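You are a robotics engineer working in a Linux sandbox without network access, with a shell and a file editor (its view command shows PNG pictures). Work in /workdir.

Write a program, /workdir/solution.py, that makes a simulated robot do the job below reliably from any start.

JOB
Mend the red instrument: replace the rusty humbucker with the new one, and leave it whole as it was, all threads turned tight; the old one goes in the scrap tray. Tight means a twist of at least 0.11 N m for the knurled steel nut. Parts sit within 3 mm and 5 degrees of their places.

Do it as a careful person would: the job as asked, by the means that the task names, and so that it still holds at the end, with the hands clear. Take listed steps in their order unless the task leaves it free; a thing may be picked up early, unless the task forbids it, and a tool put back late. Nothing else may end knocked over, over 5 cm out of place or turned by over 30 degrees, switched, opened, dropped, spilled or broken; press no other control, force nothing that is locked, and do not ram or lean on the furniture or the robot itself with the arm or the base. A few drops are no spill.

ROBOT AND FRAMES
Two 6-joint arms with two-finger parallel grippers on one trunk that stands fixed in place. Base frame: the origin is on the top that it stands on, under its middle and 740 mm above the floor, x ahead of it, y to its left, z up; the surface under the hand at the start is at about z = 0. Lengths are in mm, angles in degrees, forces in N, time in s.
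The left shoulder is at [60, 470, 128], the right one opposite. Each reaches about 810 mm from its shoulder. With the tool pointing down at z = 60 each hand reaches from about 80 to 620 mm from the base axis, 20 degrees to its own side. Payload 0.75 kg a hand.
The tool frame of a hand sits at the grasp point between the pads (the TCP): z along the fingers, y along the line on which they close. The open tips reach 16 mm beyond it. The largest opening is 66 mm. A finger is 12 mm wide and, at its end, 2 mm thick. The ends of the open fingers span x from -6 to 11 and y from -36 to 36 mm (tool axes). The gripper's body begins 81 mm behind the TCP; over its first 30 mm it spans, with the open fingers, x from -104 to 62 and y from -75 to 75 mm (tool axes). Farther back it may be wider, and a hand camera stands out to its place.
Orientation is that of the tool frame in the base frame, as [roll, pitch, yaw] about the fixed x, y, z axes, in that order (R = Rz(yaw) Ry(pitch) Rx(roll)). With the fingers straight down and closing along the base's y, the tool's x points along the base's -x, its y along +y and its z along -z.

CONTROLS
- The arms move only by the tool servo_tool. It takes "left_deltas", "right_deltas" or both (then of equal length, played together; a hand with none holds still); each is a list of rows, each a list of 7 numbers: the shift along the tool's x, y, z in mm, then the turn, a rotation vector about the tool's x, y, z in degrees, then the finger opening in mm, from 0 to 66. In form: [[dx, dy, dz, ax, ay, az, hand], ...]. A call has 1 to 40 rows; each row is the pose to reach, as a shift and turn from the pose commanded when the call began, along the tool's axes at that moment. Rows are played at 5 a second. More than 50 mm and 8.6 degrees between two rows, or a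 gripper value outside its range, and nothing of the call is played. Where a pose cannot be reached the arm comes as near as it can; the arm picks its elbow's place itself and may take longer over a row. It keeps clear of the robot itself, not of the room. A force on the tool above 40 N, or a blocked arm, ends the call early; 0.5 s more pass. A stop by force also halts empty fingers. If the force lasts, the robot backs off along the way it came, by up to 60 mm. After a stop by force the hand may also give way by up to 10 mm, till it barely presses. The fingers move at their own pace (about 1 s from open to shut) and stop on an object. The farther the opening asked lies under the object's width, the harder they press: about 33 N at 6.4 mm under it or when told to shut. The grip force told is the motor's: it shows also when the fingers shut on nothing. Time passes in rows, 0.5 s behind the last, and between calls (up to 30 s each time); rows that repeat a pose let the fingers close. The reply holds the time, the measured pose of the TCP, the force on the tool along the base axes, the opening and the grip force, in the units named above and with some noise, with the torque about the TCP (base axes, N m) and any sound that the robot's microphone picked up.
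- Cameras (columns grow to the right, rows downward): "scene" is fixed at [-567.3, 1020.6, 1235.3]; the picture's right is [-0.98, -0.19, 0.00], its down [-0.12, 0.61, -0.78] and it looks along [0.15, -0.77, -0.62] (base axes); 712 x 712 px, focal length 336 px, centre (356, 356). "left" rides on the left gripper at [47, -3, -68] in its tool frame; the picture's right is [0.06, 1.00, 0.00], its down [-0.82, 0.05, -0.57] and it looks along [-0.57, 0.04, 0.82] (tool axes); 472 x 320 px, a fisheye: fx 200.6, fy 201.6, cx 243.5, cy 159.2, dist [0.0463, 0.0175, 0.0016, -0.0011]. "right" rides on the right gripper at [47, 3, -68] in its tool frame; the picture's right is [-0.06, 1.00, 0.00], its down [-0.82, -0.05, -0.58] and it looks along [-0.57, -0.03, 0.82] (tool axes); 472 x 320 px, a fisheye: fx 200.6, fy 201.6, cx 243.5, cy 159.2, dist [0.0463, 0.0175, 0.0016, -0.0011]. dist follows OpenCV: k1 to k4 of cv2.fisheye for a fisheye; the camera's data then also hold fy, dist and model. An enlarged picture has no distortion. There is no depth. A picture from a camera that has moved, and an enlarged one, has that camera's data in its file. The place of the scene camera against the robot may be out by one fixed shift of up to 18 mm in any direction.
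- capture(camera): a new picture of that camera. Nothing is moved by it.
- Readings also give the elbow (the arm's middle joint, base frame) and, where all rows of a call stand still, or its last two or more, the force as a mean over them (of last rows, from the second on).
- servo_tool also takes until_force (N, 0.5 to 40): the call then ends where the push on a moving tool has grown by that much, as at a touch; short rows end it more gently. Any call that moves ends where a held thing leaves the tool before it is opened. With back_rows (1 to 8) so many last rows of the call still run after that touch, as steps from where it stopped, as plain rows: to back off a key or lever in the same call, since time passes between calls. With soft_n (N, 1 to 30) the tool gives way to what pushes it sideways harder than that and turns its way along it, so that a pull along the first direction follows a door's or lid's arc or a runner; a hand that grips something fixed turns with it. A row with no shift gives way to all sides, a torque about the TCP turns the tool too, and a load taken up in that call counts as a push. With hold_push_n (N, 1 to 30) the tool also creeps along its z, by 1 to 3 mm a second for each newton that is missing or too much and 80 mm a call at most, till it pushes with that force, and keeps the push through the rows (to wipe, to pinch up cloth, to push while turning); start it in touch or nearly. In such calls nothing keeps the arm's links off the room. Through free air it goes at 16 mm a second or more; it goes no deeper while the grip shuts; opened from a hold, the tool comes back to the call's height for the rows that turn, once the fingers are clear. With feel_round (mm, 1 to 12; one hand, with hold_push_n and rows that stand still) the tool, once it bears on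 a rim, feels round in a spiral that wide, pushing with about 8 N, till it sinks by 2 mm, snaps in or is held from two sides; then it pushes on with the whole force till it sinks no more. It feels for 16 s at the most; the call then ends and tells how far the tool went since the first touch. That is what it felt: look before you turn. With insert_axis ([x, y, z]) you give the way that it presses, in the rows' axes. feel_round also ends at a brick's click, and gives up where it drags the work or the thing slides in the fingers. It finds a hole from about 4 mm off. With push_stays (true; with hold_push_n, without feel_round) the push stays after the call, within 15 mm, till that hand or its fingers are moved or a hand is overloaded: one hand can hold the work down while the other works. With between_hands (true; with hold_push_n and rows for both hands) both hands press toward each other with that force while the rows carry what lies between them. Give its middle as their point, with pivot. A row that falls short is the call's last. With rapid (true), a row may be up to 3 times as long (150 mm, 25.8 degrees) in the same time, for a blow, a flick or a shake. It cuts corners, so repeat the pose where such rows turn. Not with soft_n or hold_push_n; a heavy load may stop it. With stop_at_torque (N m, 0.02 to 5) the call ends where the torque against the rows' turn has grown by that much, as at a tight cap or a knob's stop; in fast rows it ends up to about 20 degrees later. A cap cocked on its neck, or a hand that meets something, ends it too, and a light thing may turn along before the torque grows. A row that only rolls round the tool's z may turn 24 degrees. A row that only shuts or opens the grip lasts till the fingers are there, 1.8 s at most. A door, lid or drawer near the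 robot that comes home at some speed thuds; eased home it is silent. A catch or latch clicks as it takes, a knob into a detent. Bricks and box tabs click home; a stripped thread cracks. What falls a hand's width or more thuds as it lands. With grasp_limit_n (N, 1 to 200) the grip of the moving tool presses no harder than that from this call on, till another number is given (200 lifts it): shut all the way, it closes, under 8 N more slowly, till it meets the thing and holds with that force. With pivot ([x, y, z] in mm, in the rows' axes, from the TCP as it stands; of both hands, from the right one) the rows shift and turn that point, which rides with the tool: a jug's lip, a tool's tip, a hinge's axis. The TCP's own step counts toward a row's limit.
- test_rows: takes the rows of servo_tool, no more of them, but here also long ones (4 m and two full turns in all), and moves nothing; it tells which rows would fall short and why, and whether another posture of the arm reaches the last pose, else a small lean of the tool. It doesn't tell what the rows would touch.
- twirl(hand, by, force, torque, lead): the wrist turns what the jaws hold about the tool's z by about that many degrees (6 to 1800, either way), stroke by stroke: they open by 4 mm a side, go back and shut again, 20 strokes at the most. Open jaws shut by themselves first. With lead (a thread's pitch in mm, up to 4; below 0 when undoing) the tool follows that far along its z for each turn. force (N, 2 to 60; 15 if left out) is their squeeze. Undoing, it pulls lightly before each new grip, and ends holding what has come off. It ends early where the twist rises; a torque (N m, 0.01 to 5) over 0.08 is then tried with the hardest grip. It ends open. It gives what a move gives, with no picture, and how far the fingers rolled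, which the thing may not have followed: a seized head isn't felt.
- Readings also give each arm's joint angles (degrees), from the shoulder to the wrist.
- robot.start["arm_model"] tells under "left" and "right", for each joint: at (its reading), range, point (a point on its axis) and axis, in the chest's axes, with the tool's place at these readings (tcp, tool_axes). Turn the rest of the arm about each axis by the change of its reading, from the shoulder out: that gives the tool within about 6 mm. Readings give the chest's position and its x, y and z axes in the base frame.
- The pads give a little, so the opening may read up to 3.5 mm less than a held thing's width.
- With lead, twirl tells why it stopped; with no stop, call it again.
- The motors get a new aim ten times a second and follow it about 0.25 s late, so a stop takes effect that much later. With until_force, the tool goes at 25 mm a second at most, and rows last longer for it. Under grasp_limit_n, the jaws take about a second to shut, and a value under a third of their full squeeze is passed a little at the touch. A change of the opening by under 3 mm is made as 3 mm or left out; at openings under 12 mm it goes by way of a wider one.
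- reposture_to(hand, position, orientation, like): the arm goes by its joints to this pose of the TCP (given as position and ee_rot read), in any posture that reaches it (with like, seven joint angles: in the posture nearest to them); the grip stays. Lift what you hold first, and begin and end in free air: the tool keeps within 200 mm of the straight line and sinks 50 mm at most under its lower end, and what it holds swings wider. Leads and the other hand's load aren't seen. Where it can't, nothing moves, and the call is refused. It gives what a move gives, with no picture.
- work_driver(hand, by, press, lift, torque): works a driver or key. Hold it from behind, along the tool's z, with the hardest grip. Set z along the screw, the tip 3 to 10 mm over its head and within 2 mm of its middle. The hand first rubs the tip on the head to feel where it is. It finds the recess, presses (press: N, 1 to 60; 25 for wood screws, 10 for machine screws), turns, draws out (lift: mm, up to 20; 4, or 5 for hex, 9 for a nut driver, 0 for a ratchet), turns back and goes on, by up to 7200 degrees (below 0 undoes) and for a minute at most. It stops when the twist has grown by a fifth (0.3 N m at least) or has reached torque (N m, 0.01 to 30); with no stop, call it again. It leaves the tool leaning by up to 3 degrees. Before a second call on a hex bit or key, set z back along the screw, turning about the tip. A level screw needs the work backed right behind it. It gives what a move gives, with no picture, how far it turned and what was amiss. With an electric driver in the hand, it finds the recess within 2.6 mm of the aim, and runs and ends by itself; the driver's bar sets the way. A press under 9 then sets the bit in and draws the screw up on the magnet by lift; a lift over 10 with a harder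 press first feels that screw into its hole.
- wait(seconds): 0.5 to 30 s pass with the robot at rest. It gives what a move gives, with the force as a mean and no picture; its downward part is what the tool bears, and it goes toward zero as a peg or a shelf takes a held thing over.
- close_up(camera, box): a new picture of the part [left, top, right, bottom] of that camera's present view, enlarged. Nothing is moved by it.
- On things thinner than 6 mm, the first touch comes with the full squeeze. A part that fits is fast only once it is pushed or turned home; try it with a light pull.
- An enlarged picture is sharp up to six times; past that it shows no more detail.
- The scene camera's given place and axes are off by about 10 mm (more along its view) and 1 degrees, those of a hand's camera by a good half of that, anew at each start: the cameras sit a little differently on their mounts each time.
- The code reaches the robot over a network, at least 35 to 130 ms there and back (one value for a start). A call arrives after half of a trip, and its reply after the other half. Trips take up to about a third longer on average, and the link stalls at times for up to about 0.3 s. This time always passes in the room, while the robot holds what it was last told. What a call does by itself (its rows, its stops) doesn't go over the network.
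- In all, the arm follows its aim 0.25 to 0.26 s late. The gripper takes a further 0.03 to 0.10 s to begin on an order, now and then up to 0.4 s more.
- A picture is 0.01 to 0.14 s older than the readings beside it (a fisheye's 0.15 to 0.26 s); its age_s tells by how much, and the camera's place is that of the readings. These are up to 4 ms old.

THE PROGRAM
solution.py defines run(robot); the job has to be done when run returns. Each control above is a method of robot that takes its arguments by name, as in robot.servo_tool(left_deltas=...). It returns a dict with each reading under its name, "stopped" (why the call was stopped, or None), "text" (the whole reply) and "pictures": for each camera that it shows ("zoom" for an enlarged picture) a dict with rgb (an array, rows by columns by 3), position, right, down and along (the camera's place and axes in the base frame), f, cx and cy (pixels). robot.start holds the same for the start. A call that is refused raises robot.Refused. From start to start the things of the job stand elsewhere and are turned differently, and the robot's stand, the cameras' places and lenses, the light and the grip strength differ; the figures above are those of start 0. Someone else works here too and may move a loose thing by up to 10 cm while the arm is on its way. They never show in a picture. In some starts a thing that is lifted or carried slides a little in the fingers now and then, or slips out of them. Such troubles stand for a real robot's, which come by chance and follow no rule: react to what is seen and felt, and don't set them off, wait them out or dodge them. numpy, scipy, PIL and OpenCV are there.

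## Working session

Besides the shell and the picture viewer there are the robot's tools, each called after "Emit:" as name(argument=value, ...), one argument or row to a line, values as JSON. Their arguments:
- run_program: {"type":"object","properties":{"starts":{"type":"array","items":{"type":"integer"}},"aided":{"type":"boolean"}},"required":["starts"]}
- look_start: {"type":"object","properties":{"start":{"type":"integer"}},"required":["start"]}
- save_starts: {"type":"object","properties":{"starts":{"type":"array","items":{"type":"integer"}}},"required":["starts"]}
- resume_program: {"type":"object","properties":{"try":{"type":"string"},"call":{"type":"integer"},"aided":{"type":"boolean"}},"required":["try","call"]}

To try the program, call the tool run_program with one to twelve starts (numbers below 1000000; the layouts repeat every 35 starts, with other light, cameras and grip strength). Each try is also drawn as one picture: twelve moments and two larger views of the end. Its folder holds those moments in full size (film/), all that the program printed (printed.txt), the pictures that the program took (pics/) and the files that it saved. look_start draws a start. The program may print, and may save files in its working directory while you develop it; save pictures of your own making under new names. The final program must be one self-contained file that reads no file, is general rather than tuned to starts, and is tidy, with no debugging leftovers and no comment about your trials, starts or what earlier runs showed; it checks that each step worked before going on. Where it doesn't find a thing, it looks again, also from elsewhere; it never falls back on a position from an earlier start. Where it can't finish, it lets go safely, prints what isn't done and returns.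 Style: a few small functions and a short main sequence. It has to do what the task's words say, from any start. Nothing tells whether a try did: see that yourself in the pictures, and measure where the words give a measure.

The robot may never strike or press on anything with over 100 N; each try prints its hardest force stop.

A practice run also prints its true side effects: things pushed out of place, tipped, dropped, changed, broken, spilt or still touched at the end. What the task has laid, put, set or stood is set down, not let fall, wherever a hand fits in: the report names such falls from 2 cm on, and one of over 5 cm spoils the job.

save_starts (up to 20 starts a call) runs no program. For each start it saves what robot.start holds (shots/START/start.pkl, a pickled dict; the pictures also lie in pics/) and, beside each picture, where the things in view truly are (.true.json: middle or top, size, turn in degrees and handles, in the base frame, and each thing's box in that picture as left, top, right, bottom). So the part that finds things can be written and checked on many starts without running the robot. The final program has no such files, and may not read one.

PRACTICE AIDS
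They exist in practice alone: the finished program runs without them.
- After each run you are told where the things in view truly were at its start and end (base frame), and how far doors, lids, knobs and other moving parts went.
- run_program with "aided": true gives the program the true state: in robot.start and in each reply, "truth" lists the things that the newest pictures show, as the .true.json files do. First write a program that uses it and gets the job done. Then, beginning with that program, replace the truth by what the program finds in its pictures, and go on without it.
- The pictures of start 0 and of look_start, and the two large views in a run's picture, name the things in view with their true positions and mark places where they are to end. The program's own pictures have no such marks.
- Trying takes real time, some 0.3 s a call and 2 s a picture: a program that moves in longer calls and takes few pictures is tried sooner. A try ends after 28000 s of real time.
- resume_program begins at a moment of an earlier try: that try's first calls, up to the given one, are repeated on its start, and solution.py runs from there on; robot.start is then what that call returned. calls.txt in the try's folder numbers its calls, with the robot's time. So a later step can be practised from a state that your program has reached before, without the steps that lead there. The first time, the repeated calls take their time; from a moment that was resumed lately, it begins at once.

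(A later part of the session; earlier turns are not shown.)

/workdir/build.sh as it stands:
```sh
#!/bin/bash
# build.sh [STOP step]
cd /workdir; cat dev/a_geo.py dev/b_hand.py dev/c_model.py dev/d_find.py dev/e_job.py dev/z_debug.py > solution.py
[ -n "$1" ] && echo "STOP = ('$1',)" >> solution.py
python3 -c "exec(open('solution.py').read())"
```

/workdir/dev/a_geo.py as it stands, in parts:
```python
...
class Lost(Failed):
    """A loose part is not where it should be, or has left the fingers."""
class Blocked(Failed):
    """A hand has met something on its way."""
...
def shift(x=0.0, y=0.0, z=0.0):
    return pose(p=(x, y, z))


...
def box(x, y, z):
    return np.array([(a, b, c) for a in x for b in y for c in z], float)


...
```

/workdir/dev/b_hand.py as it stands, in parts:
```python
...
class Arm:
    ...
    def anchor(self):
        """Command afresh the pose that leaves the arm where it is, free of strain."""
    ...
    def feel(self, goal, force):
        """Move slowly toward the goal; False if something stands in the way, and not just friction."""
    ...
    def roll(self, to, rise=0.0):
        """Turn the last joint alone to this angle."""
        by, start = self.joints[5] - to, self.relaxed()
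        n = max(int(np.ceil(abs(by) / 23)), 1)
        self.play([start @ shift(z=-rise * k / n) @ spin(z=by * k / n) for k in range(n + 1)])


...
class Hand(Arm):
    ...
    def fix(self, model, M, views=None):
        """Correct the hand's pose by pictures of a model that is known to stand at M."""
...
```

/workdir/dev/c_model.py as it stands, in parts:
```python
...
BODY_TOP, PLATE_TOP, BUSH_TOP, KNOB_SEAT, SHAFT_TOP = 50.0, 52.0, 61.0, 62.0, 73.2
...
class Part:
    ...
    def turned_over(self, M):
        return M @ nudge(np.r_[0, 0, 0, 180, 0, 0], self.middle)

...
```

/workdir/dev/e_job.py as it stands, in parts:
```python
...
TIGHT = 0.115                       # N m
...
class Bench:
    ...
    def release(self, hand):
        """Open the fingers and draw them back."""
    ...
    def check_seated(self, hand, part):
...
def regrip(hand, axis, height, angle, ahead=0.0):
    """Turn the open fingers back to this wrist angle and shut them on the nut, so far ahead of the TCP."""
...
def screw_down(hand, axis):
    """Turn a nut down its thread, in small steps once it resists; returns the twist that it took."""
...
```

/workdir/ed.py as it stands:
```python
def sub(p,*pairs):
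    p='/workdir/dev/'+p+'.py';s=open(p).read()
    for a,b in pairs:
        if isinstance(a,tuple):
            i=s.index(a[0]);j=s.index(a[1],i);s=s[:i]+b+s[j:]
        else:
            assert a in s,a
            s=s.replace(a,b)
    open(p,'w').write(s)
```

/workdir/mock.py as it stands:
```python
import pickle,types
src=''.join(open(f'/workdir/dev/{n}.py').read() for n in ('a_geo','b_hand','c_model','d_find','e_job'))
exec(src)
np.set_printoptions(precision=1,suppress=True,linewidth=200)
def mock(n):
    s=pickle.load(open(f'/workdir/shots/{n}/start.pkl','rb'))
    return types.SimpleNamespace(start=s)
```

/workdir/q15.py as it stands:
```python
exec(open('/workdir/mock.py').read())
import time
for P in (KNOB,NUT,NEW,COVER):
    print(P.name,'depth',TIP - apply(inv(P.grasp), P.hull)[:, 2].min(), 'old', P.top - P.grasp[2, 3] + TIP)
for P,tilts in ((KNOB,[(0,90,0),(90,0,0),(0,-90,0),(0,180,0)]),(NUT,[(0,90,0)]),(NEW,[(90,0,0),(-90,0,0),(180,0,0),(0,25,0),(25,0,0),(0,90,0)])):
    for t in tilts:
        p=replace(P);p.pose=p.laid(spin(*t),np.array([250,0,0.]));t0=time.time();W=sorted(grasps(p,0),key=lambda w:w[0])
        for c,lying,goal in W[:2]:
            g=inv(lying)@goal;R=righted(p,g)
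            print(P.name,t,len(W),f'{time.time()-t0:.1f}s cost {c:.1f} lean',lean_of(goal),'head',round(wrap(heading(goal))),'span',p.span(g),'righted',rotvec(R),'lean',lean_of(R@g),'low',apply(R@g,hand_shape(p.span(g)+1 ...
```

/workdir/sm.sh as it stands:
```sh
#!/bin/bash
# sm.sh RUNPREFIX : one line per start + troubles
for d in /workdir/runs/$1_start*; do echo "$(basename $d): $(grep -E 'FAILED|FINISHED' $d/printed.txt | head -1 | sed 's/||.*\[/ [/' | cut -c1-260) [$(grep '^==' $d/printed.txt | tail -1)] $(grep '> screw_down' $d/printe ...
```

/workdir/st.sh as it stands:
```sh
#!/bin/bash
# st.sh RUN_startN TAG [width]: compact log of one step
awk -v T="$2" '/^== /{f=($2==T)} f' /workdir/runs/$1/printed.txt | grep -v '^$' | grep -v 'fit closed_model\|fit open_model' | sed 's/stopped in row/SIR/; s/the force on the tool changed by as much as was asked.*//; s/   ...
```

```bash
cd /workdir && export OMP_NUM_THREADS=1 && python3 q15.py; grep -n "DROPPED\|^== nut" runs/051_start105/printed.txt | head -20; grep -n "DROPPED\|^== nut" runs/051_start107/printed.txt | head -30; cat res.py
```

```text
knob depth 13.7 old 13.7
nut depth 6.000000000000002 old 6.0
new humbucker depth 8.500000000000004 old 8.5
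scratch plate depth 46.852885682970026 old -2.356406460551014
knob (0, 90, 0) 30 0.0s cost 4.9 lean [  0. -45.  -0.] head 0 span 20.0 righted [0. 5. 0.] lean [ 0. 40.  0.] low 1.1
knob (0, 90, 0) 30 0.0s cost 5.7 lean [  0. -30.  -0.] head 0 span 20.0 righted [ 0. 10.  0.] lean [ 0. 50.  0.] low 0.8
knob (90, 0, 0) 30 0.0s cost 5.3 lean [-45.   0.   0.] head -90 span 20.0 righted [0. 5. 0.] lean [ 0. 40.  0.] low 1.1
knob (90, 0, 0) 30 0.0s cost 5.3 lean [-45.  -0.  -0.] head 90 span 20.0 righted [ 0. -5.  0.] lean [  0. -40.   0.] low 4.3
knob (0, -90, 0) 30 0.0s cost 4.9 lean [ 0. 45.  0.] head 0 span 20.0 righted [ 0. -5.  0.] lean [  0. -40.  -0.] low 4.3
knob (0, -90, 0) 30 0.0s cost 5.7 lean [ 0. 30.  0.] head 0 span 20.0 righted [  0. -20.   0.] lean [  0. -40.  -0.] low 6.5
knob (0, 180, 0) 84 0.0s cost 12.4 lean [  0. -45.  -0.] head 0 span 20.0 righted [ 0. 85.  0.] lean [ 0. 50.  0.] low 2.5
knob (0, 180, 0) 84 0.0s cost 12.4 lean [ 0. 45.  0.] head 0 span 20.0 righted [ -0. -95.  -0.] lean [  0. -40.  -0.] low 7.2
nut (0, 90, 0) 28 0.0s cost 5.7 lean [  0. -30.  -0.] head 0 span 16.0 righted [ 0. 25.  0.] lean [ 0. 35.  0.] low 1.1
nut (0, 90, 0) 28 0.0s cost 5.8 lean [ -0. -45.  -0.] head -180 span 16.0 righted [ 0. -5.  0.] lean [  0. -40.   0.] low 2.2
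new humbucker (90, 0, 0) 285 0.4s cost 1.9 lean [ 0. -0. -0.] head -180 span 25.4 righted [-40.   0.   0.] lean [-50.   0.   0.] low 11.8
new humbucker (90, 0, 0) 285 0.4s cost 2.9 lean [ 0. -0. -0.] head -180 span 25.4 righted [-40.   0.   0.] lean [-50.   0.   0.] low 11.8
new humbucker (-90, 0, 0) 285 0.4s cost 1.0 lean [0. 0. 0.] head 0 span 25.4 righted [-40.   0.   0.] lean [-50.   0.   0.] low 11.8
new humbucker (-90, 0, 0) 285 0.4s cost 2.0 lean [0. 0. 0.] head 0 span 25.4 righted [-40.   0.   0.] lean [-50.   0.   0.] low 11.8
new humbucker (180, 0, 0) 450 0.4s cost 2.0 lean [1. 0. 0.] head 0 span 37.4 righted [-129.    0.   -0.] lean [-50.   0.   0.] low 5.8
new humbucker (180, 0, 0) 450 0.4s cost 2.9 lean [-1. -0. -0.] head -180 span 37.4 righted [-129.    0.   -0.] lean [-50.   0.   0.] low 5.8
new humbucker (0, 25, 0) 662 0.5s cost 0.6 lean [  0. -25.  -0.] head 0 span 37.4 righted [0. 0. 0.] lean [0. 0. 0.] low 17.5
new humbucker (0, 25, 0) 662 0.5s cost 1.5 lean [  0. -10.  -0.] head 0 span 37.4 righted [0. 0. 0.] lean [ 0. 15.  0.] low 15.6
new humbucker (25, 0, 0) 490 0.5s cost 0.6 lean [-25.   0.   0.] head 0 span 37.4 righted [0. 0. 0.] lean [-0.  0.  0.] low 17.5
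new humbucker (25, 0, 0) 490 0.5s cost 1.5 lean [-25.  -0.  -0.] head -180 span 37.4 righted [0. 0. 0.] lean [0. 0. 0.] low 17.5
new humbucker (0, 90, 0) 1050 0.5s cost 4.9 lean [  0. -45.  -0.] head 0 span 37.4 righted [0. 0. 0.] lean [ 0. 45.  0.] low 12.9
new humbucker (0, 90, 0) 1050 0.5s cost 5.7 lean [  0. -30.  -0.] head 0 span 37.4 righted [ 0. 10.  0.] lean [ 0. 50.  0.] low 19.8
272:DROPPED knob at [249. 168. 141.] c 111
662:DROPPED nut at [269.  14. 108.] c 358
835:DROPPED nut at [264. -32. 121.] c 474
1101:== nut0 call 681
1119:DROPPED nut at [265.  82. 136.] c 698
216:DROPPED knob at [249.  90. 137.] c 134
1676:DROPPED nut at [196. 182.  76.] c 390
1829:DROPPED nut at [290. 128. 133.] c 478
8138:DROPPED nut at [224. 143. 136.] c 882
8570:== nut0 call 1125
8717:== nut1 call 1264
9802:DROPPED nut at [271.  27. 107.] c 1513
"""res.py RUN STEP : append resume state to solution.py, print the call number"""
import sys,pickle,base64
C=pickle.load(open(f'/workdir/runs/{sys.argv[1]}/check.pkl','rb'))
if len(sys.argv)<3: print({k:v[0] for k,v in C.items()}); sys.exit()
n,b=C[sys.argv[2]]
open('/workdir/solution.py','a').write(f'\nRESUME = {(sys.argv[2],n,base64.b64encode(b).decode())!r}\n')
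print('resume',sys.argv[1],'call',n)
```

```bash
cd /workdir && export OMP_NUM_THREADS=1 && cat > p1.py <<'F'
from ed import sub
sub('b_hand',
 ('''gap), body])''','''gap), body, camera])'''),
 ('''np.linspace(-75, 75, 7), (-81,))
''','''np.linspace(-75, 75, 7), (-81,))
    camera = box((55,), (-15, 15), (-62,))
'''),
 ('on the fingers\' flanks and on the gripper\'s body', 'on the fingers\' flanks, the gripper\'s body and the camera'))
sub('d_find',('range(50, 0, -5)', 'range(60, 0, -5)'))
F
python3 p1.py && ./build.sh && python3 q15.py | cut -c1-150; ./build.sh nut1; python3 res.py 051_start105;  python3 res.py 051_start105 nut0
```

```text
knob depth 13.7 old 13.7
nut depth 6.000000000000002 old 6.0
new humbucker depth 8.500000000000004 old 8.5
scratch plate depth 46.852885682970026 old -2.356406460551014
knob (0, 90, 0) 30 0.0s cost 4.9 lean [  0. -45.  -0.] head 0 span 20.0 righted [0. 5. 0.] lean [ 0. 40.  0.] low 1.1
knob (0, 90, 0) 30 0.0s cost 5.7 lean [  0. -30.  -0.] head 0 span 20.0 righted [ 0. 10.  0.] lean [ 0. 50.  0.] low 0.8
knob (90, 0, 0) 30 0.0s cost 5.3 lean [-45.   0.   0.] head -90 span 20.0 righted [0. 5. 0.] lean [ 0. 40.  0.] low 1.1
knob (90, 0, 0) 30 0.0s cost 5.3 lean [-45.  -0.  -0.] head 90 span 20.0 righted [ 0. -5.  0.] lean [  0. -40.   0.] low 4.3
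knob (0, -90, 0) 30 0.0s cost 4.9 lean [ 0. 45.  0.] head 0 span 20.0 righted [ 0. -5.  0.] lean [  0. -40.  -0.] low 4.3
knob (0, -90, 0) 30 0.0s cost 5.7 lean [ 0. 30.  0.] head 0 span 20.0 righted [  0. -20.   0.] lean [  0. -40.  -0.] low 6.5
knob (0, 180, 0) 84 0.0s cost 12.4 lean [  0. -45.  -0.] head 0 span 20.0 righted [ 0. 80.  0.] lean [ 0. 55.  0.] low 2.4
knob (0, 180, 0) 84 0.1s cost 12.4 lean [ 0. 45.  0.] head 0 span 20.0 righted [ -0. -95.  -0.] lean [  0. -40.  -0.] low 7.2
nut (0, 90, 0) 28 0.0s cost 5.7 lean [  0. -30.  -0.] head 0 span 16.0 righted [ 0. 25.  0.] lean [ 0. 35.  0.] low 1.1
nut (0, 90, 0) 28 0.0s cost 5.8 lean [ -0. -45.  -0.] head -180 span 16.0 righted [ 0. -5.  0.] lean [  0. -40.   0.] low 2.2
new humbucker (90, 0, 0) 285 0.5s cost 1.9 lean [ 0. -0. -0.] head -180 span 25.4 righted [-30.   0.   0.] lean [-60.   0.   0.] low 7.3
new humbucker (90, 0, 0) 285 0.5s cost 2.9 lean [ 0. -0. -0.] head -180 span 25.4 righted [-30.   0.   0.] lean [-60.   0.   0.] low 7.3
new humbucker (-90, 0, 0) 285 0.4s cost 1.0 lean [0. 0. 0.] head 0 span 25.4 righted [-30.   0.   0.] lean [-60.   0.   0.] low 7.3
new humbucker (-90, 0, 0) 285 0.4s cost 2.0 lean [0. 0. 0.] head 0 span 25.4 righted [-30.   0.   0.] lean [-60.   0.   0.] low 7.3
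new humbucker (180, 0, 0) 450 0.5s cost 2.0 lean [1. 0. 0.] head 0 span 37.4 righted [-119.    0.   -0.] lean [-60.   0.   0.] low 2.5
new humbucker (180, 0, 0) 450 0.5s cost 2.9 lean [-1. -0. -0.] head -180 span 37.4 righted [-119.    0.   -0.] lean [-60.   0.   0.] low 2.5
new humbucker (0, 25, 0) 662 0.5s cost 0.6 lean [  0. -25.  -0.] head 0 span 37.4 righted [0. 0. 0.] lean [0. 0. 0.] low 17.5
new humbucker (0, 25, 0) 662 0.5s cost 1.5 lean [  0. -10.  -0.] head 0 span 37.4 righted [0. 0. 0.] lean [ 0. 15.  0.] low 15.6
new humbucker (25, 0, 0) 490 0.5s cost 0.6 lean [-25.   0.   0.] head 0 span 37.4 righted [0. 0. 0.] lean [-0.  0.  0.] low 17.5
new humbucker (25, 0, 0) 490 0.5s cost 1.5 lean [-25.  -0.  -0.] head -180 span 37.4 righted [0. 0. 0.] lean [0. 0. 0.] low 17.5
new humbucker (0, 90, 0) 1050 0.5s cost 4.9 lean [  0. -45.  -0.] head 0 span 37.4 righted [0. 0. 0.] lean [ 0. 45.  0.] low 12.9
new humbucker (0, 90, 0) 1050 0.5s cost 5.7 lean [  0. -30.  -0.] head 0 span 37.4 righted [0. 0. 0.] lean [ 0. 60.  0.] low 10.4
{'find': 0, 'supplies': 41, 'pull0': 78, 'pull1': 180, 'undo0': 222, 'undo1': 281, 'undo2': 404, 'lift': 515, 'scrap': 549, 'new': 589, 'refit': 637, 'nut0': 681}
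resume 051_start105 call 681
```

```bash
cd /workdir && ./build.sh nut2 && python3 res.py 051_start107 nut1
```

```text
resume 051_start107 call 1264
```

Emit:
resume_program(
  try="051_start107",
  call=1264,
  aided=true,
)

```text
start 107: the program ran to its end; ended at 3265 s after 1506 calls; force stops 0; side effects: none; picture: runs/053_start107/film.png
truly, at the start (base frame, mm): new humbucker middle [267.0, -391.0, 14.0], turned -76.0 degrees; scratch plate middle [349.0, 17.0, 58.0], turned -90.0 degrees; knurled steel nut middle [277.0, 65.0, 56.0], turned -90.0 degrees; knurled steel nut middle [270.0, 15.0, 56.0], turned -90.0 degrees; knurled steel nut middle [266.0, -33.0, 56.0], turned -90.0 degrees; dome knob middle [277.0, 65.0, 71.0], turned -90.0 degrees; dome knob middle [270.0, 15.0, 71.0], turned -90.0 degrees; rusty humbucker middle [366.0, -13.0, 50.0], turned -90.0 degrees; scrap tray top [433.0, -359.0, 4.0], turned -101.0 degrees; scrap tray middle [433.0, -359.0, 15.0], turned -101.0 degrees; bass tuner middle [202.0, 325.0, 28.0], turned -92.0 degrees; leaflet middle [630.0, -209.0, 133.0], turned -90.0 degrees
truly, at the end (base frame, mm):
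```

```bash
cd /workdir; ./sm.sh 053; ./st.sh 053_start107 nut1 | grep -v ' fit \| roll \| grip \|home_in\|best ev' | head -120
```

```text
053_start107: FINISHED [== nut2 call 2770] 0.020 0.190  0 snaps 
 nut1  nut took a twist of only 0.02 N m
 nut1 found [272.9 25.2 51.6 0.2 1. ] mid [273. 25. 56.] true []
 nut1 found [ 272.6 24.6 52. -257.5 1.5] mid [273. 25. 56.] true []
 nut1  left hand met something on its way
 nut1 found [273.2 25.3 52.1 -0.5 0.8] mid [273. 25. 56.] true []
 nut1 found [ 273.4 25. 52. -256.1 1. ] mid [274. 25. 56.] true []
 nut1  nut slides over the thread, so it is upside down
 nut1  nut does not lie as it was set down
 nut1 Beginning the step again: the left hand does not get hold of the nut
 nut1  nut is not where it was
 nut1 found [ 194. 83.4 11. -262.7 179.3] mid [194. 83. 7.] true []
 nut1  nut does not lie as it was set down
 nut1 found [ 390. 149.9 8.4 -235.3 179.5] mid [390. 150. 4.] true []
 nut1  left hand fell short of its goal
 nut1 found [ 389.3 149.7 8.9 -170.5 179.3] mid [389. 150. 5.] true []
 nut1  nut does not lie as it was set down
 nut1 found [190. 257.7 14.8 81.3 90. ] mid [191. 262. 15.] true []
 nut1  nut does not lie as it was set down
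 nut1 found [ 181.4 111.9 2. -259.7 1.8] mid [181. 112. 6.] true []
== nut1 call 1264
 > choose_grasp [296. 182.6 -0.4 1.3 1.8] [-0.01 0. 0.26 0. -0. -0. ] 28.0
 l rise [275.4 74.2 136. ] miss [ 0.3 -0.4 0.4] [-0.2 -0.2 0.2] gap 27.0 c1266 
 l travel [298.1 181.3 136. ] miss [-0.7 0.6 -0.5] [ 0.6 0.5 -0. ] gap 27.0 c1267 
 > tune left sag [-0.11 -0.76 -0.45 0.04 -0.04 -0.07] friction [0.09 0.62 0.45 0.22 0.2 0.18]
 l travel [298.1 181.3 77.8] miss [-0.9 -0.5 1.4] [-0. 0.2 0.2] gap 27.0 c1273 
 l travel [294.8 179.6 33.8] miss [-0.4 0.5 1.5] [-0.2 -0.2 0.1] gap 27.0 c1275 
 l feel [294.8 177.9 20.1] miss [-0.9 -1. 0.7] [ 0. -0. -0.2] gap 27.0 c1277 
 l take [294.5 177.6 49.4] miss [ 0.5 -0.5 -0.5] [0.2 0.2 0.2] gap 16.0 c1280 
 > see_held True [-0.63 -0.01 0.44 0.24 -0.79 -0.44]
 l rise [294.3 178.1 136. ] miss [ 0.2 -0.2 -0.4] [-0.1 -0.1 0.1] gap 16.0 c1282 
 l travel [272.9 24.1 136. ] miss [-0.7 -0.3 2.6] [ 0. -0.1 -0.1] gap 16.0 c1283 
 > tune left sag [ 0.01 -1.14 -0.52 -0.02 -0.02 0.14] friction [0.11 0.69 0.34 0.12 0.35 0.15]
 l travel [272.9 24.1 117.4] miss [-0.3 1.6 -1.2] [ 0.4 0.2 -0.1] gap 16.0 c1289 
 > fix True [-0.61 0.96 -1.15 -1.74 -2.11 2.76]
 > see_held True [-0.57 0.03 0.24 0.24 -0.86 -0.62]
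 l feel [273. 24. 99.2] miss [-0.2 0.7 0.1] [ 0.2 0. -0.2] gap 16.0 c1293 
 > fix True [-0.73 1.05 -1.6 -1.7 -2.1 2.75]
 > see_held True [-0.63 0.07 0.34 -0.05 -0.88 -1.58]
 > fix True [-0.71 0.86 -1.72 -1.73 -2.08 2.72]
 > see_held True [-0.79 0.09 0.54 -0.23 -1.28 -2.73]
 > see_held True [-0.85 0.06 0.62 -0.03 -1.34 -3.07]
 > see_held True [-0.8 0.05 0.5 0.11 -1.34 -3.86]
 l feel [273. 24.1 74.5] miss [ 0.3 0.8 -2.9] [ 0.1 0. -0.2] gap 16.0 c1306 
 l press at [272.7 24.5 74.5] j6 57.2 F [-0.4, 2.0, 1.7] Tz 0.02 gap 16.0 c1308 
 > see_held True [-0.08 0.08 -0.39 0.19 0.23 -3.82]
 l feel [271.5 25.4 71.3] miss [-0.7 1.6 -3.5] [0.3 0.2 0. ] gap 27.9 c1470 
 l feel [271.5 25.4 71.3] miss [-0.9 1.7 -1.9] [ 0.2 -0. 0. ] gap 27.9 c1539 
 > screw_down 0.020
 l release [273.5 25.6 122.9] miss [ 1.5 -1.5 10. ] [-1.2 -0.7 0.2] gap 26.9 c1578 
 > fix True [-0.29 1.97 -1.7 -2.16 -1.94 1.63]
Trying again: the nut took a twist of only 0.02 N m
 l rise [272.4 28.4 136. ] miss [ 0.5 -0.9 4. ] [-0.6 -0.4 -0. ] gap 26.9 c1582 
 l travel [271.9 29.4 132. ] miss [ 0.4 -0.5 -0.7] [-0.2 -0.1 -0.2] gap 65.8 c1583 
 > fix True [-0.59 0.55 -1.92 -1.3 -2.26 2.81]
 > search nut [272.9 25.2 51.6 0.2 1. ] mid [273. 25. 56.] true []
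 l travel [273.3 24.1 116. ] miss [-1.4 0.2 2.2] [0.2 0.1 0. ] gap 27.9 c1590 
 > fix True [-0.68 0.61 -1.4 -1.45 -2.14 2.8 ]
 l travel [273.3 24.1 88. ] miss [-0.3 0.9 -2. ] [0.6 0.4 0.1] gap 27.9 c1593 
 > fix True [-0.64 0.87 -1.2 -1.62 -2.04 2.71]
 l feel [273.3 24.1 72. ] miss [-1. 1.6 -0.1] [ 0.2 0.4 -0.4] gap 27.9 c1596 
Trying again: the nut slipped out of the fingers
 l release [270.7 23.4 116.6] miss [ 1.1 -2. 3.7] [-0.5 -0.4 0.2] gap 20.4 c1635 
 l rise [269.7 25.4 136. ] miss [ 0.3 -0.8 4.4] [-0.8 -0.4 0.1] gap 20.4 c1636 
 l travel [269.4 26.2 131.6] miss [ 0.1 0.5 -0.4] [0.2 0. 0. ] gap 65.5 c1637 
 > fix True [-0.6 0.89 -1.61 -1.41 -2.36 2.69]
 > search nut [ 272.6 24.6 52. -257.5 1.5] mid [273. 25. 56.] true []
 l travel [273.3 24.1 136. ] miss [0.1 0.8 5.4] [-0.4 -0.4 -0.2] gap 27.5 c1642 
 l travel [273.3 24.1 116. ] miss [-1.6 0.9 0.5] [-0. 0.2 -0.2] gap 27.5 c1643 
 > fix True [-0.52 0.5 -1.46 -1.51 -2.14 2.81]
 l travel [273.3 24.1 88. ] miss [0.5 1.6 0.7] [ 0.3 -0. -0.1] gap 27.5 c1646 
 > fix True [-0.69 0.66 -0.65 -1.62 -2.07 2.71]
 l feel [273.3 24.1 72. ] miss [0.1 1. 1.2] [0.4 0.2 0. ] gap 27.5 c1649 
 l feel [272.3 23.2 83.5] miss [-0.1 -0.1 3.2] [-0.4 -0.2 -0.1] gap 15.8 c1687 
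 l feel [272.4 23.3 102.3] miss [ 1. -1.4 4.4] [-0.5 -0.3 0.1] gap 15.8 c1688 
 > see_held True [-2.23 0.1 3.86 -0.15 1.11 -1.73]
 l travel [270.7 24.1 120.8] miss [ 0.9 -0.3 4.6] [-0.4 -0.4 -0.2] gap 15.8 c1691 
 > fix True [-0.8 0.53 -1.4 -1.51 -2.08 2.8 ]
 > see_held True [-2.07 0.11 3.65 -0.11 1.4 -2. ]
 l feel [270.7 24.1 102.6] miss [-0.6 1.1 -1.3] [0.3 0.2 0. ] gap 15.8 c1695 
 > fix True [-0.58 0.33 -1.19 -1.48 -2.03 2.76]
 > see_held True [-2.1 0.11 3.72 -0.17 1.42 -2.27]
 l feel [270.7 24.2 98.7] miss [-0.2 2.1 -3.1] [0.6 0.1 0.1] gap 15.8 c1699 
 > fix True [-0.36 0.37 -1.31 -1.44 -2.07 2.75]
 > see_held True [-2.15 0.14 3.79 -0.33 1.32 -2.17]
 > see_held True [-2.07 -0.01 3.65 0.6 1.46 -2.87]
 > see_held True [-2.01 -0.08 3.5 1.03 1.46 -4.33]
 l feel [270.8 24. 77.4] miss [-1.2 0.4 -2.9] [0.2 0.3 0. ] gap 15.8 c1713 
 l press at [271.3 23.8 78.1] j6 58.4 F [0.3, 0.2, 2.6] Tz -0.01 gap 15.8 c1715 
 > see_held True [-1.6 0.15 3.5 -0.41 4.76 -3.61]
Trying again: the left hand met something on its way
 l release [261.4 20.8 114.3] miss [ 0.3 -0.7 2.8] [-0.4 -0.2 0.2] gap 11.1 c1726 
 l rise [261.1 21.6 136. ] miss [ 0.8 -1.2 6.4] [-0.7 -0.4 0. ] gap 11.1 c1727 
 l travel [260.3 22.8 129.6] miss [-0.1 -0.1 -0.8] [ 0. -0. -0.] gap 65.6 c1728 
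 > fix True [-0.29 1.72 -1.53 -2.09 -1.98 2.65]
 l travel [273.3 80. 200. ] miss [ 0. 1.4 -0.8] [ 0.9 0.1 -0. ] gap 65.6 c1745 
 l travel [273.3 80. 200. ] miss [ 0.7 -0.5 0.3] [-0.2 -0.1 -0.1] gap 65.6 c1746 
 > fix True [-1.34 1.18 -0.04 -2.66 -1.89 2.03]
 > search nut [273.2 25.3 52.1 -0.5 0.8] mid [273. 25. 56.] true []
 l travel [273.3 24.1 136. ] miss [ 0.8 -0.8 -0.1] [-0.3 0. -0.1] gap 27.5 c1751 
 l travel [273.3 24.1 116. ] miss [-0.7 1.6 -1.9] [ 0.3 0.3 -0.1] gap 27.5 c1752 
 > fix True [-0.5 0.58 -1.29 -1.62 -2.14 2.74]
 l travel [273.3 24.1 88. ] miss [-1.5 2. -3. ] [ 0.8 0.2 -0.2] gap 27.5 c1755 
 > fix True [-0.72 1.07 -1.29 -1.66 -2.05 2.73]
 l feel [273.3 24.1 72. ] miss [-0.8 1.5 -0.2] [0.2 0.1 0.1] gap 27.5 c1758 
Trying again: the nut slipped out of the fingers
 l release [272.6 24.7 117.2] miss [ 1. -1.8 4.2] [-0.6 -0.4 0.1] gap 16.7 c1793 
 l rise [271.7 26.6 136. ] miss [ 0.5 -0.9 4.8] [-0.7 -0.3 0.1] gap 16.7 c1794 
 l travel [271.2 27.5 131.2] miss [-0.1 0. -0.3] [ 0. 0. -0.] gap 66.0 c1795 
 > fix True [-0.59 0.9 -1.62 -1.35 -2.33 2.66]
 l travel [272.4 80. 200. ] miss [0.3 0.4 0.5] [ 0.5 0.2 -0. ] gap 66.0 c1810 
 l travel [272.4 80. 200. ] miss [ 0.2 -1.7 2. ] [-0.5 -0. -0.2] gap 66.0 c1811 
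 > fix True [-1.13 0.94 0.07 -2.65 -1.92 2.05]
 > search nut [ 273.4 25. 52. -256.1 1. ] mid [274. 25. 56.] true []
 l travel [273.3 24.1 136. ] miss [-1. 0.9 1.5] [-0.2 -0.2 0.2] gap 28.1 c1826 
 l travel [273.3 24.1 116. ] miss [-0.8 2.6 -1.3] [0.3 0.1 0.3] gap 28.1 c1827 
 > fix True [-0.75 0.59 -1.69 -1.59 -2.15 2.76]
 l travel [273.3 24.1 88. ] miss [-0.5 3.1 -3.6] [0.5 0.4 0.1] gap 28.1 c1830 
 > fix True [-0.72 0.85 -1.27 -1.72 -2.02 2.7 ]
 l feel [273.3 24.1 72. ] miss [0.2 1.8 1. ] [0.3 0.1 0. ] gap 28.1 c1833 
 l feel [272.7 23.5 83.9] miss [0.2 0.2 2.8] [-0.1 -0.2 -0.1] gap 16.0 c1872 
 l feel [272.5 23.3 103.1] miss [0.5 0.1 3.9] [-0.3 -0.3 0.1] gap 16.0 c1873 
 > see_held True [-1.83 0.16 3.89 -0.51 0.97 0.89]
 l travel [271.1 24.1 120.9] miss [ 0.7 -0.5 2.5] [-0.3 -0.1 0. ] gap 16.0 c1876 
 > fix True [-0.72 0.8 -1.36 -1.7 -2.07 2.76]
 > see_held True [-2.34 0.01 4.54 0.18 -0.1 -0.73]
 l feel [271. 24.1 103.5] miss [-0.1 1. 0.7] [ 0.4 0.2 -0.2] gap 16.0 c1880 
 > fix True [-0.65 0.71 -0.78 -1.69 -2.1 2.77]
 > see_held True [-2.34 0.02 4.55 0.1 -0.06 -1.08]
 > fix True [-0.76 0.8 -1.49 -1.62 -2.09 2.74]
 > see_held True [-1.81 0.17 3.86 -0.56 1.03 -0.11]
 > see_held True [-2.36 0.01 4.61 0.18 0.01 -0.78]
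 > see_held True [-2.29 -0.02 4.44 0.39 -0.04 -1.49]
 l feel [271. 24. 78.4] miss [-0.3 0.4 -3.4] [ 0.1 0.2 -0.2] gap 16.0 c1909 SIR 4 (left hand): 
 l feel [271. 24. 78.4] miss [-0.7 0.9 -3.1] [ 0.3 0.3 -0.2] gap 16.0 c1911 SIR 3 (left hand): 
 l feel [271. 24. 78.4] miss [-0.6 0.4 -1.9] [0.2 0.1 0. ] gap 16.0 c1912 
 l press at [271. 24.1 72.3] j6 60.2 F [0.8, -1.0, 12.6] Tz 0.02 gap 15.8 c1914 
 > see_held True [-1.49 0.16 2.43 -0.26 1.46 -2.16]
 l feel [271. 24.1 102.4] miss [ 0.1 -0.5 4.3] [-0.5 -0.3 0.1] gap 15.8 c1916 
Trying again: the nut slides over the thread, so it is upside down
```

```bash
cd /workdir && ./st.sh 053_start107 nut1 170 | grep -v ' fit \|best ev' | awk '/c1715/{f=1} f{print} /c1726/{exit}'; ./st.sh 053_start107 nut1 170 | grep -v ' fit \| roll \| grip \|home_in\|best ev\|> fix' | sed -n '100,215p'
```

```text
 l press at [271.3 23.8 78.1] j6 58.4 F [0.3, 0.2, 2.6] Tz -0.01 gap 15.8 c1715 
 > see_held True [-1.6 0.15 3.5 -0.41 4.76 -3.61]
 l grip at [271.3 23.8 78.1] j6 58.4 F [0.6, -1.3, 0.5] Tz -0.01 gap 27.9 c1717 
 l home_in [273.6 24. 74.8] miss [-0.9 0.7 -0.1] [ 0.2 -0. 0.1] gap 27.9 c1718 
 l home_in [274. 24.2 74.8] miss [-0.2 -0.9 -0.1] [-0.3 0.1 -0. ] gap 27.9 c1719 
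 l home_in [273.6 24. 74.8] miss [-0.5 -0.4 -0.1] [-0. 0.1 0.1] gap 27.9 c1720 
 l roll at [274.5 23.3 74.8] j6 165.1 F [-1.3, 3.7, -0.8] Tz 0.0 gap 27.9 c1721 
 l grip at [272.4 23.1 75.1] j6 165.2 F [-2.4, 3.6, 0.4] Tz 0.02 gap 15.8 c1722 
Trying again: the left hand met something on its way
 l grip at [261.1 21.4 74.3] j6 50.6 F [0.7, -1.6, 0.5] Tz 0.02 gap 11.1 c1725 
 l release [261.4 20.8 114.3] miss [ 0.3 -0.7 2.8] [-0.4 -0.2 0.2] gap 11.1 c1726 
 > tune left sag [ 0.05 -0.58 -0.55 -0.01 0.03 -0.01] friction [0.09 0.62 0.4 0.21 0.23 0.14]
 l travel [250. 185.9 200. ] miss [ 0.5 -0.7 1.2] [-0.2 -0.3 -0.1] gap 15.8 c1925 
 l travel [250. 205.9 200. ] miss [-0.4 0.4 1.4] [-0.1 -0.1 0.1] gap 15.8 c1932 
 l travel [250. 205.9 200. ] miss [-1.2 0.2 0.4] [-0. 0. -0.1] gap 15.8 c1933 
 l travel [320. 145.9 200. ] miss [0.6 0.3 3.6] [-0.1 -0.5 -0.1] gap 15.8 c1959 
 l travel [320. 145.9 200. ] miss [ 0.2 -0.5 1.7] [-0.2 -0.2 -0.1] gap 15.8 c1960 
 l travel [250. 80. 200.] miss [ 1.1 -0.6 2. ] [-0.2 -0.1 0.2] gap 15.8 c1963 
 l travel [250. 80. 200.] miss [ 1.2 -0.3 -0.2] [-0.2 -0.1 0.1] gap 15.8 c1964 
 > free_spot [192. 84. 0. -99.5 0. ]
 l travel [192.1 93.4 132.3] miss [-1.5 1.9 -2.5] [ 0.3 -0.1 -0.2] gap 15.8 c1988 
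 l travel [192.1 93.4 52. ] miss [-1.1 1.6 -0.9] [0. 0. 0.1] gap 15.8 c1989 
 l feel [192.1 93.4 2. ] miss [ -1.4 3.1 -18.9] [ 0. 0.1 -0. ] gap 15.8 c1991 SIR 12 (left hand): 
 l feel [192.1 93.4 2. ] miss [ -1.8 3.8 -19.2] [0.2 0.4 0.3] gap 15.8 c1993 SIR 3 (left hand): 
 l feel [192.1 93.4 2. ] miss [ -1.7 5.5 -16.6] [0.6 0.4 0.3] gap 16.0 c1995 SIR 5 (left hand): 
 l feel [192.1 93.4 2. ] miss [ -1.6 5.2 -16.1] [-0.1 0.5 0.4] gap 16.0 c1997 SIR 4 (left hand): 
 l feel [192.1 93.4 2. ] miss [ -1.7 5.3 -15.7] [0.1 0.5 0.5] gap 16.0 c1999 SIR 4 (left hand): 
 l release [193.2 113.9 48.2] miss [-0.1 2. -1.2] [0. 0.3 0.1] gap 27.0 c2001 
Trying again: the nut does not lie as it was set down
Beginning the step again: the left hand does not get hold of the nut
 > choose_grasp [193.7 81.3 7.1 -80.6 138.4] [ -9.41 -0.53 -27.59 0. -150. -0. ] 28.0
 l rise [193.8 112.1 132.2] miss [ 0.6 -1.6 -0.8] [-0.1 0.2 0.1] gap 27.0 c2010 
 l travel [250. 185.9 200. ] miss [ 2.3 -2.6 3.4] [-0.6 -0.6 -0.2] gap 27.0 c2011 
 l travel [250. 185.9 200. ] miss [ 0.2 -1.2 0.4] [-0.3 0. 0.2] gap 27.0 c2012 
 l travel [250. 205.9 200. ] miss [0.4 0. 1.3] [ 0. -0.1 -0.1] gap 27.0 c2020 
 l travel [250. 205.9 200. ] miss [-0.5 -0.7 0.6] [-0.2 0. -0. ] gap 27.0 c2021 
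 l travel [320. 145.9 200. ] miss [-0.7 1.9 4.9] [-0.4 -0.7 0.4] gap 27.0 c2030 
 l travel [320. 145.9 200. ] miss [-0. 0.9 1.9] [-0.3 -0. -0.1] gap 27.0 c2031 
 l travel [250. 80. 200.] miss [1.1 0.2 2. ] [-0.5 -0.4 0.3] gap 27.0 c2034 
 > tune left sag [-0.03 -0.91 -0.52 0.02 0.07 0.01] friction [0.09 0.62 0.34 0.12 0.35 0.14]
 l travel [250. 80. 200.] miss [0.3 0.5 0.8] [-0.1 -0.1 0.1] gap 27.0 c2040 
 l travel [250. 315.9 200. ] miss [ 0.6 -0.3 -4. ] [ 0.1 0.8 -0.2] gap 27.0 c2065 
 > tune left sag [ 0.04 -0.57 -0.38 0.07 0.07 -0.01] friction [0.13 0.62 0.46 0.14 0.18 0.17]
 l travel [250. 315.9 200. ] miss [ 1. 0.8 -0.1] [-0.1 -0. 0.2] gap 27.0 c2071 
 > free_spot [180. 124. 0. -99.5 0. ]
 l travel [199.9 93.3 135.6] miss [ 1.3 -1.1 1.8] [-0.5 -0.2 0.2] gap 27.0 c2090 
 l travel [199.9 93.3 78.9] miss [ 0.9 -0.3 1.8] [-0.4 -0.2 0.1] gap 27.0 c2091 
Trying again: the nut is not where it was
 l rise [199.7 93.8 135.6] miss [ 1. -1.8 1.8] [-0.3 -0. 0.2] gap 27.0 c2094 
 l travel [198.6 95.6 133.9] miss [-0.3 0.2 -0.8] [0.1 0. 0. ] gap 66.0 c2095 
 l travel [250. 80. 200.] miss [0.3 0.1 1.4] [ 0.1 -0.2 0.1] gap 66.0 c2110 
 l travel [250. 80. 200.] miss [ 0.9 0.4 -2. ] [ 0.1 -0.2 -0. ] gap 66.0 c2111 
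 l travel [250. 98.7 200. ] miss [-1.9 0.9 1.2] [ 0.1 0.1 -0.2] gap 66.0 c2125 
 > tune left sag [-0.01 -1.14 -0.33 0.28 0.1 0.06] friction [0.11 0.68 0.34 0.14 0.27 0.18]
 l travel [250. 98.7 200. ] miss [-0.3 0.9 -0.6] [0.2 0. 0. ] gap 66.0 c2131 
 l travel [320. 80. 200.] miss [ 0.8 -0.4 -0.4] [ 0.3 -0.2 0.1] gap 66.0 c2146 
 l travel [320. 80. 200.] miss [ 2. -1.1 1.1] [-0.1 -0.4 -0.3] gap 66.0 c2147 
 l travel [250. 80. 200.] miss [ 2.3 -1. 1.1] [-0.2 -0.2 0. ] gap 66.0 c2161 
 l travel [250. 80. 200.] miss [0.4 0.2 0.6] [-0.2 -0.2 0. ] gap 66.0 c2162 
 l travel [250. 208.7 200. ] miss [ 3. -1.2 -3. ] [ 0.4 -0. -0. ] gap 66.0 c2177 
 > tune left sag [ 0.01 -0.57 -0.47 0.15 -0.04 -0.06] friction [0.09 0.62 0.43 0.2 0.21 0.14]
 l travel [250. 208.7 200. ] miss [0.8 0.3 2.1] [ 0.1 -0. 0. ] gap 66.0 c2183 
 l travel [250. 80. 200.] miss [-0.3 -0.5 3. ] [-0.3 -0.3 0.1] gap 66.0 c2198 
 > tune left sag [ 0.02 -1.15 -0.3 0.1 -0.01 0. ] friction [0.09 0.67 0.34 0.19 0.25 0.14]
 l travel [250. 80. 200.] miss [-0.3 1.1 0.7] [-0. 0.1 -0. ] gap 66.0 c2204 
 l travel [340. 208.7 200. ] miss [ 0.4 -0.7 -3.3] [0.5 0.3 0. ] gap 66.0 c2218 
 > tune left sag [-0.05 -0.58 -0.55 -0.06 -0.1 -0.06] friction [0.13 0.62 0.44 0.16 0.23 0.15]
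 l travel [340. 208.7 200. ] miss [0. 1.5 1.4] [ 0.1 0.3 -0.1] gap 66.0 c2224 
 > search nut [ 194. 83.4 11. -262.7 179.3] mid [194. 83. 7.] true []
 > choose_grasp [194. 83.4 11. -22.7 179.3] [ -3.36 0.03 -27.57 0. -165. 0. ] 28.0
 l travel [250. 185.9 200. ] miss [ 0.2 -0.8 -1.9] [0.3 0.1 0.2] gap 66.0 c2271 
 l travel [250. 185.9 200. ] miss [-0.1 0.3 0.3] [-0. 0. 0.1] gap 66.0 c2272 
 > free_spot [390. 140. 0. -49.5 0. ]
 l travel [211.3 75.2 135.4] miss [0.6 0.4 3.9] [-0.3 0. -0. ] gap 28.1 c2280 
 l travel [211.3 75.2 78.4] miss [-1. 2. 1.1] [-0.2 -0. 0.1] gap 28.1 c2281 
 l travel [201.3 83.7 37.4] miss [-1.2 1.3 -0.9] [ 0.1 -0. -0.1] gap 28.1 c2284 
 l feel [196.7 86.1 21.2] miss [-0.9 -0.4 1.4] [-0. -0. 0.1] gap 28.1 c2286 
 l take [197.3 86. 51.3] miss [-0.8 -0.2 3.4] [-0.3 0. 0.1] gap 16.3 c2290 
 > see_held True [ 1.29 0.07 -6.8 -0.11 166.63 0.77]
 l rise [198.4 86.1 135.6] miss [0.6 0. 1.4] [ 0.1 0. -0.1] gap 16.3 c2292 
 l travel [382.3 148.7 129.9] miss [-1.6 -0.3 2.3] [-0.2 -0.3 0. ] gap 16.3 c2293 
 l travel [382.3 148.7 49. ] miss [-1.7 -1. -1.5] [-0.2 0. -0.4] gap 16.3 c2294 
 l feel [382.3 148.7 -1. ] miss [ -4.4 0.6 -28.1] [ 0.3 0.4 -0.8] gap 16.3 c2296 SIR 10 (left hand): 
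 l feel [382.3 148.7 -1. ] miss [ -3.7 0.8 -27.6] [ 0.3 0.3 -0.6] gap 16.2 c2298 SIR 4 (left hand): 
 l feel [382.3 148.7 -1. ] miss [ -5.9 2.6 -25.9] [ 1.4 1.1 -0.6] gap 16.0 c2300 SIR 5 (left hand): 
 l feel [382.3 148.7 -1. ] miss [ -6.1 2.3 -25.7] [ 0.9 0.9 -0.8] gap 16.0 c2302 SIR 4 (left hand): 
 l feel [382.3 148.7 -1. ] miss [ -6. 2.3 -25.7] [ 0.7 0.9 -0.6] gap 16.0 c2304 SIR 4 (left hand): 
 l release [367.4 170.2 49.1] miss [ 0.3 -0.1 -2. ] [-0.1 0.2 -0. ] gap 27.0 c2306 
Trying again: the nut does not lie as it was set down
 l rise [367.1 170.9 129.6] miss [0.9 0.2 0.3] [ 0.2 -0.2 0.5] gap 27.0 c2308 
 l travel [366.2 170.7 129.3] miss [-0.6 0.3 -1. ] [ 0.1 0.3 -0.2] gap 66.0 c2309 
 > search nut [ 390. 149.9 8.4 -235.3 179.5] mid [390. 150. 4.] true []
 > choose_grasp [390. 149.9 8.4 4.7 179.5] [ -6.49 0.01 -26.4 0. -150. -0. ] 28.0
 l move [250. 185.9 200. ] miss [ 0.4 -1.3 -0. ] [-0. -0.2 -0. ] gap 66.0 c2326 
 l travel [250. 185.9 200. ] miss [ 0.4 -1.3 -0. ] [-0. -0.2 -0. ] gap 66.0 c2326 
 l travel [250. 185.9 200. ] miss [-1. 1. -0.8] [ 0.3 0.2 -0. ] gap 66.0 c2327 
 > free_spot [172. 114. 0. -99.5 0. ]
 l travel [426.7 152.5 133.8] miss [-3.2 -1.5 -1.5] [ 0.4 0.8 -0. ] gap 28.1 c2332 
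Trying again: the left hand fell short of its goal
 l travel [407.4 146.8 148.6] miss [ 0.2 -0.5 0.2] [-0.1 -0.2 0. ] gap 66.0 c2336 
 l travel [310. 149.9 200. ] miss [1.4 0.2 0.4] [ 0.2 -0.2 0.1] gap 66.0 c2350 
 l travel [310. 149.9 200. ] miss [0.6 0.2 1.3] [-0.2 -0.3 -0.1] gap 66.0 c2351 
 > search nut [ 389.3 149.7 8.9 -170.5 179.3] mid [389. 150. 5.] true []
 > choose_grasp [389.3 149.7 8.9 -50.5 179.3] [ 6.54 -0.05 -29.27 0. 150. 0. ] 28.0
 l travel [250. 185.9 200. ] miss [ 0.4 1.1 -0.8] [ 0.1 -0.2 -0.1] gap 66.0 c2357 
 l travel [250. 185.9 200. ] miss [ 0.2 -0.2 1.5] [-0.2 -0.1 -0.1] gap 66.0 c2358 
 > free_spot [190. 268. 0. -99.5 0. ]
 l travel [366.8 177.8 133.9] miss [-1.1 1.8 -2.3] [ 0.1 0.1 -0.2] gap 28.1 c2363 
 l travel [366.8 177.8 72.4] miss [ 0.8 -0.7 -0.6] [-0. 0.1 -0.2] gap 28.1 c2364 
 l rise [366.2 178.8 133.9] miss [ 0.6 -0.1 0.7] [-0.3 -0.4 0.4] gap 28.1 c2366 
 l travel [379.8 154.4 133.7] miss [ 0.9 -1.3 1.7] [-0.4 -0.4 0.3] gap 28.1 c2367 
 l travel [379.8 154.4 30.5] miss [ 0.9 -0.2 -0.1] [-0. 0.1 -0. ] gap 28.1 c2368 
 l feel [384.1 148.8 17.1] miss [-0.1 -0.3 0.3] [ 0.3 -0.3 -0.2] gap 28.1 c2370 
 l take [383.3 147.5 47. ] miss [ 0.5 -1. 1.9] [-0.3 -0.1 0. ] gap 16.0 c2372 
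 > see_held True [ -0.08 0.07 -5.48 -1.49 -149.88 2.65]
 l rise [382.9 149.2 133.8] miss [ 0.9 -0.6 1.3] [-0.2 -0.2 -0. ] gap 16.0 c2374 
 l travel [188.5 256.4 132.3] miss [-0.5 1.5 -0.6] [ 0.2 -0.1 -0.2] gap 16.0 c2375 
 l travel [188.5 256.4 50.3] miss [-0.5 1.6 0.5] [0.2 0.1 0.1] gap 16.0 c2376 
 l feel [188.5 256.4 0.3] miss [ -0.1 2.3 -25.1] [0. 0.1 0.4] gap 16.0 c2378 SIR 10 (left hand): 
 l feel [188.5 256.4 0.3] miss [ -0. 2.2 -24.9] [-0.1 0. 0.3] gap 16.0 c2380 SIR 3 (left hand): 
 l feel [188.5 256.4 0.3] miss [ -0.2 2.7 -23.7] [0.1 0.1 0.5] gap 16.0 c2382 SIR 4 (left hand): 
 l release [185.6 227.6 54.2] miss [ 2. -0.5 2.8] [-0.2 -0.3 -0.1] gap 27.0 c2384 
Trying again: the nut does not lie as it was set down
 l rise [184.1 227.4 132.3] miss [ 0.4 -0.2 1.1] [-0.1 -0.3 0.2] gap 27.0 c2386 
 l travel [183.7 227.6 131.2] miss [-0.1 0. -0.4] [ 0.1 0. -0. ] gap 66.0 c2387 
 > search nut [190. 257.7 14.8 81.3 90. ] mid [191. 262. 15.] true []
 > choose_grasp [190. 257.7 14.8 -98.7 90. ] [12.56 0. -9.64 0. 75. -0. ] 28.0
```

```bash
cd /workdir && export OMP_NUM_THREADS=1 && cat > p1.py <<'F'
from ed import sub
sub('e_job',
 ('min(2.8 + 0.8 * stroke, 6.6)', 'min(2.8 + 0.8 * stroke, 4.8)'),
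 ('''    for stroke in range(5):
        regrip(hand, axis, PLATE_TOP + 6.8 - 0.8 * stroke, 165)''','''    for _ in range(5):
        regrip(hand, axis, PLATE_TOP + 4.8, 165)'''),
 ('(0, 50, -50, 100, -100):', '(0, 50, -50, 100, -100, 150, -150):'),
 (('        *axis, height = ','        bench.check_seated(hand, nut)'),
  '''        *axis, height = (hand.pose @ hand.held)[:3, 3]
        home, hand.part, nut.pose = hand.joints[5], None, nut.seat
        twist = screw_down(hand, axis) if height > PLATE_TOP + 2.3 else 0
        hand.anchor()
        if twist < TIGHT:
            hand.part, hand.held = nut, inv(nut.grasp)
            if hand.feel(shift(z=30) @ hand.pose, 12):
                hand.held = nut.turned_over(hand.held)
                raise Blocked("the nut does not take the thread, so it is upside down")
            bench.release(hand)
            raise Lost(f"the nut took a twist of only {twist:.2f} N m")
        bench.release(hand)
        hand.roll(home)
        bench.fix(hand)
'''))
F
python3 p1.py && ./build.sh
```

```text
(no output)
```

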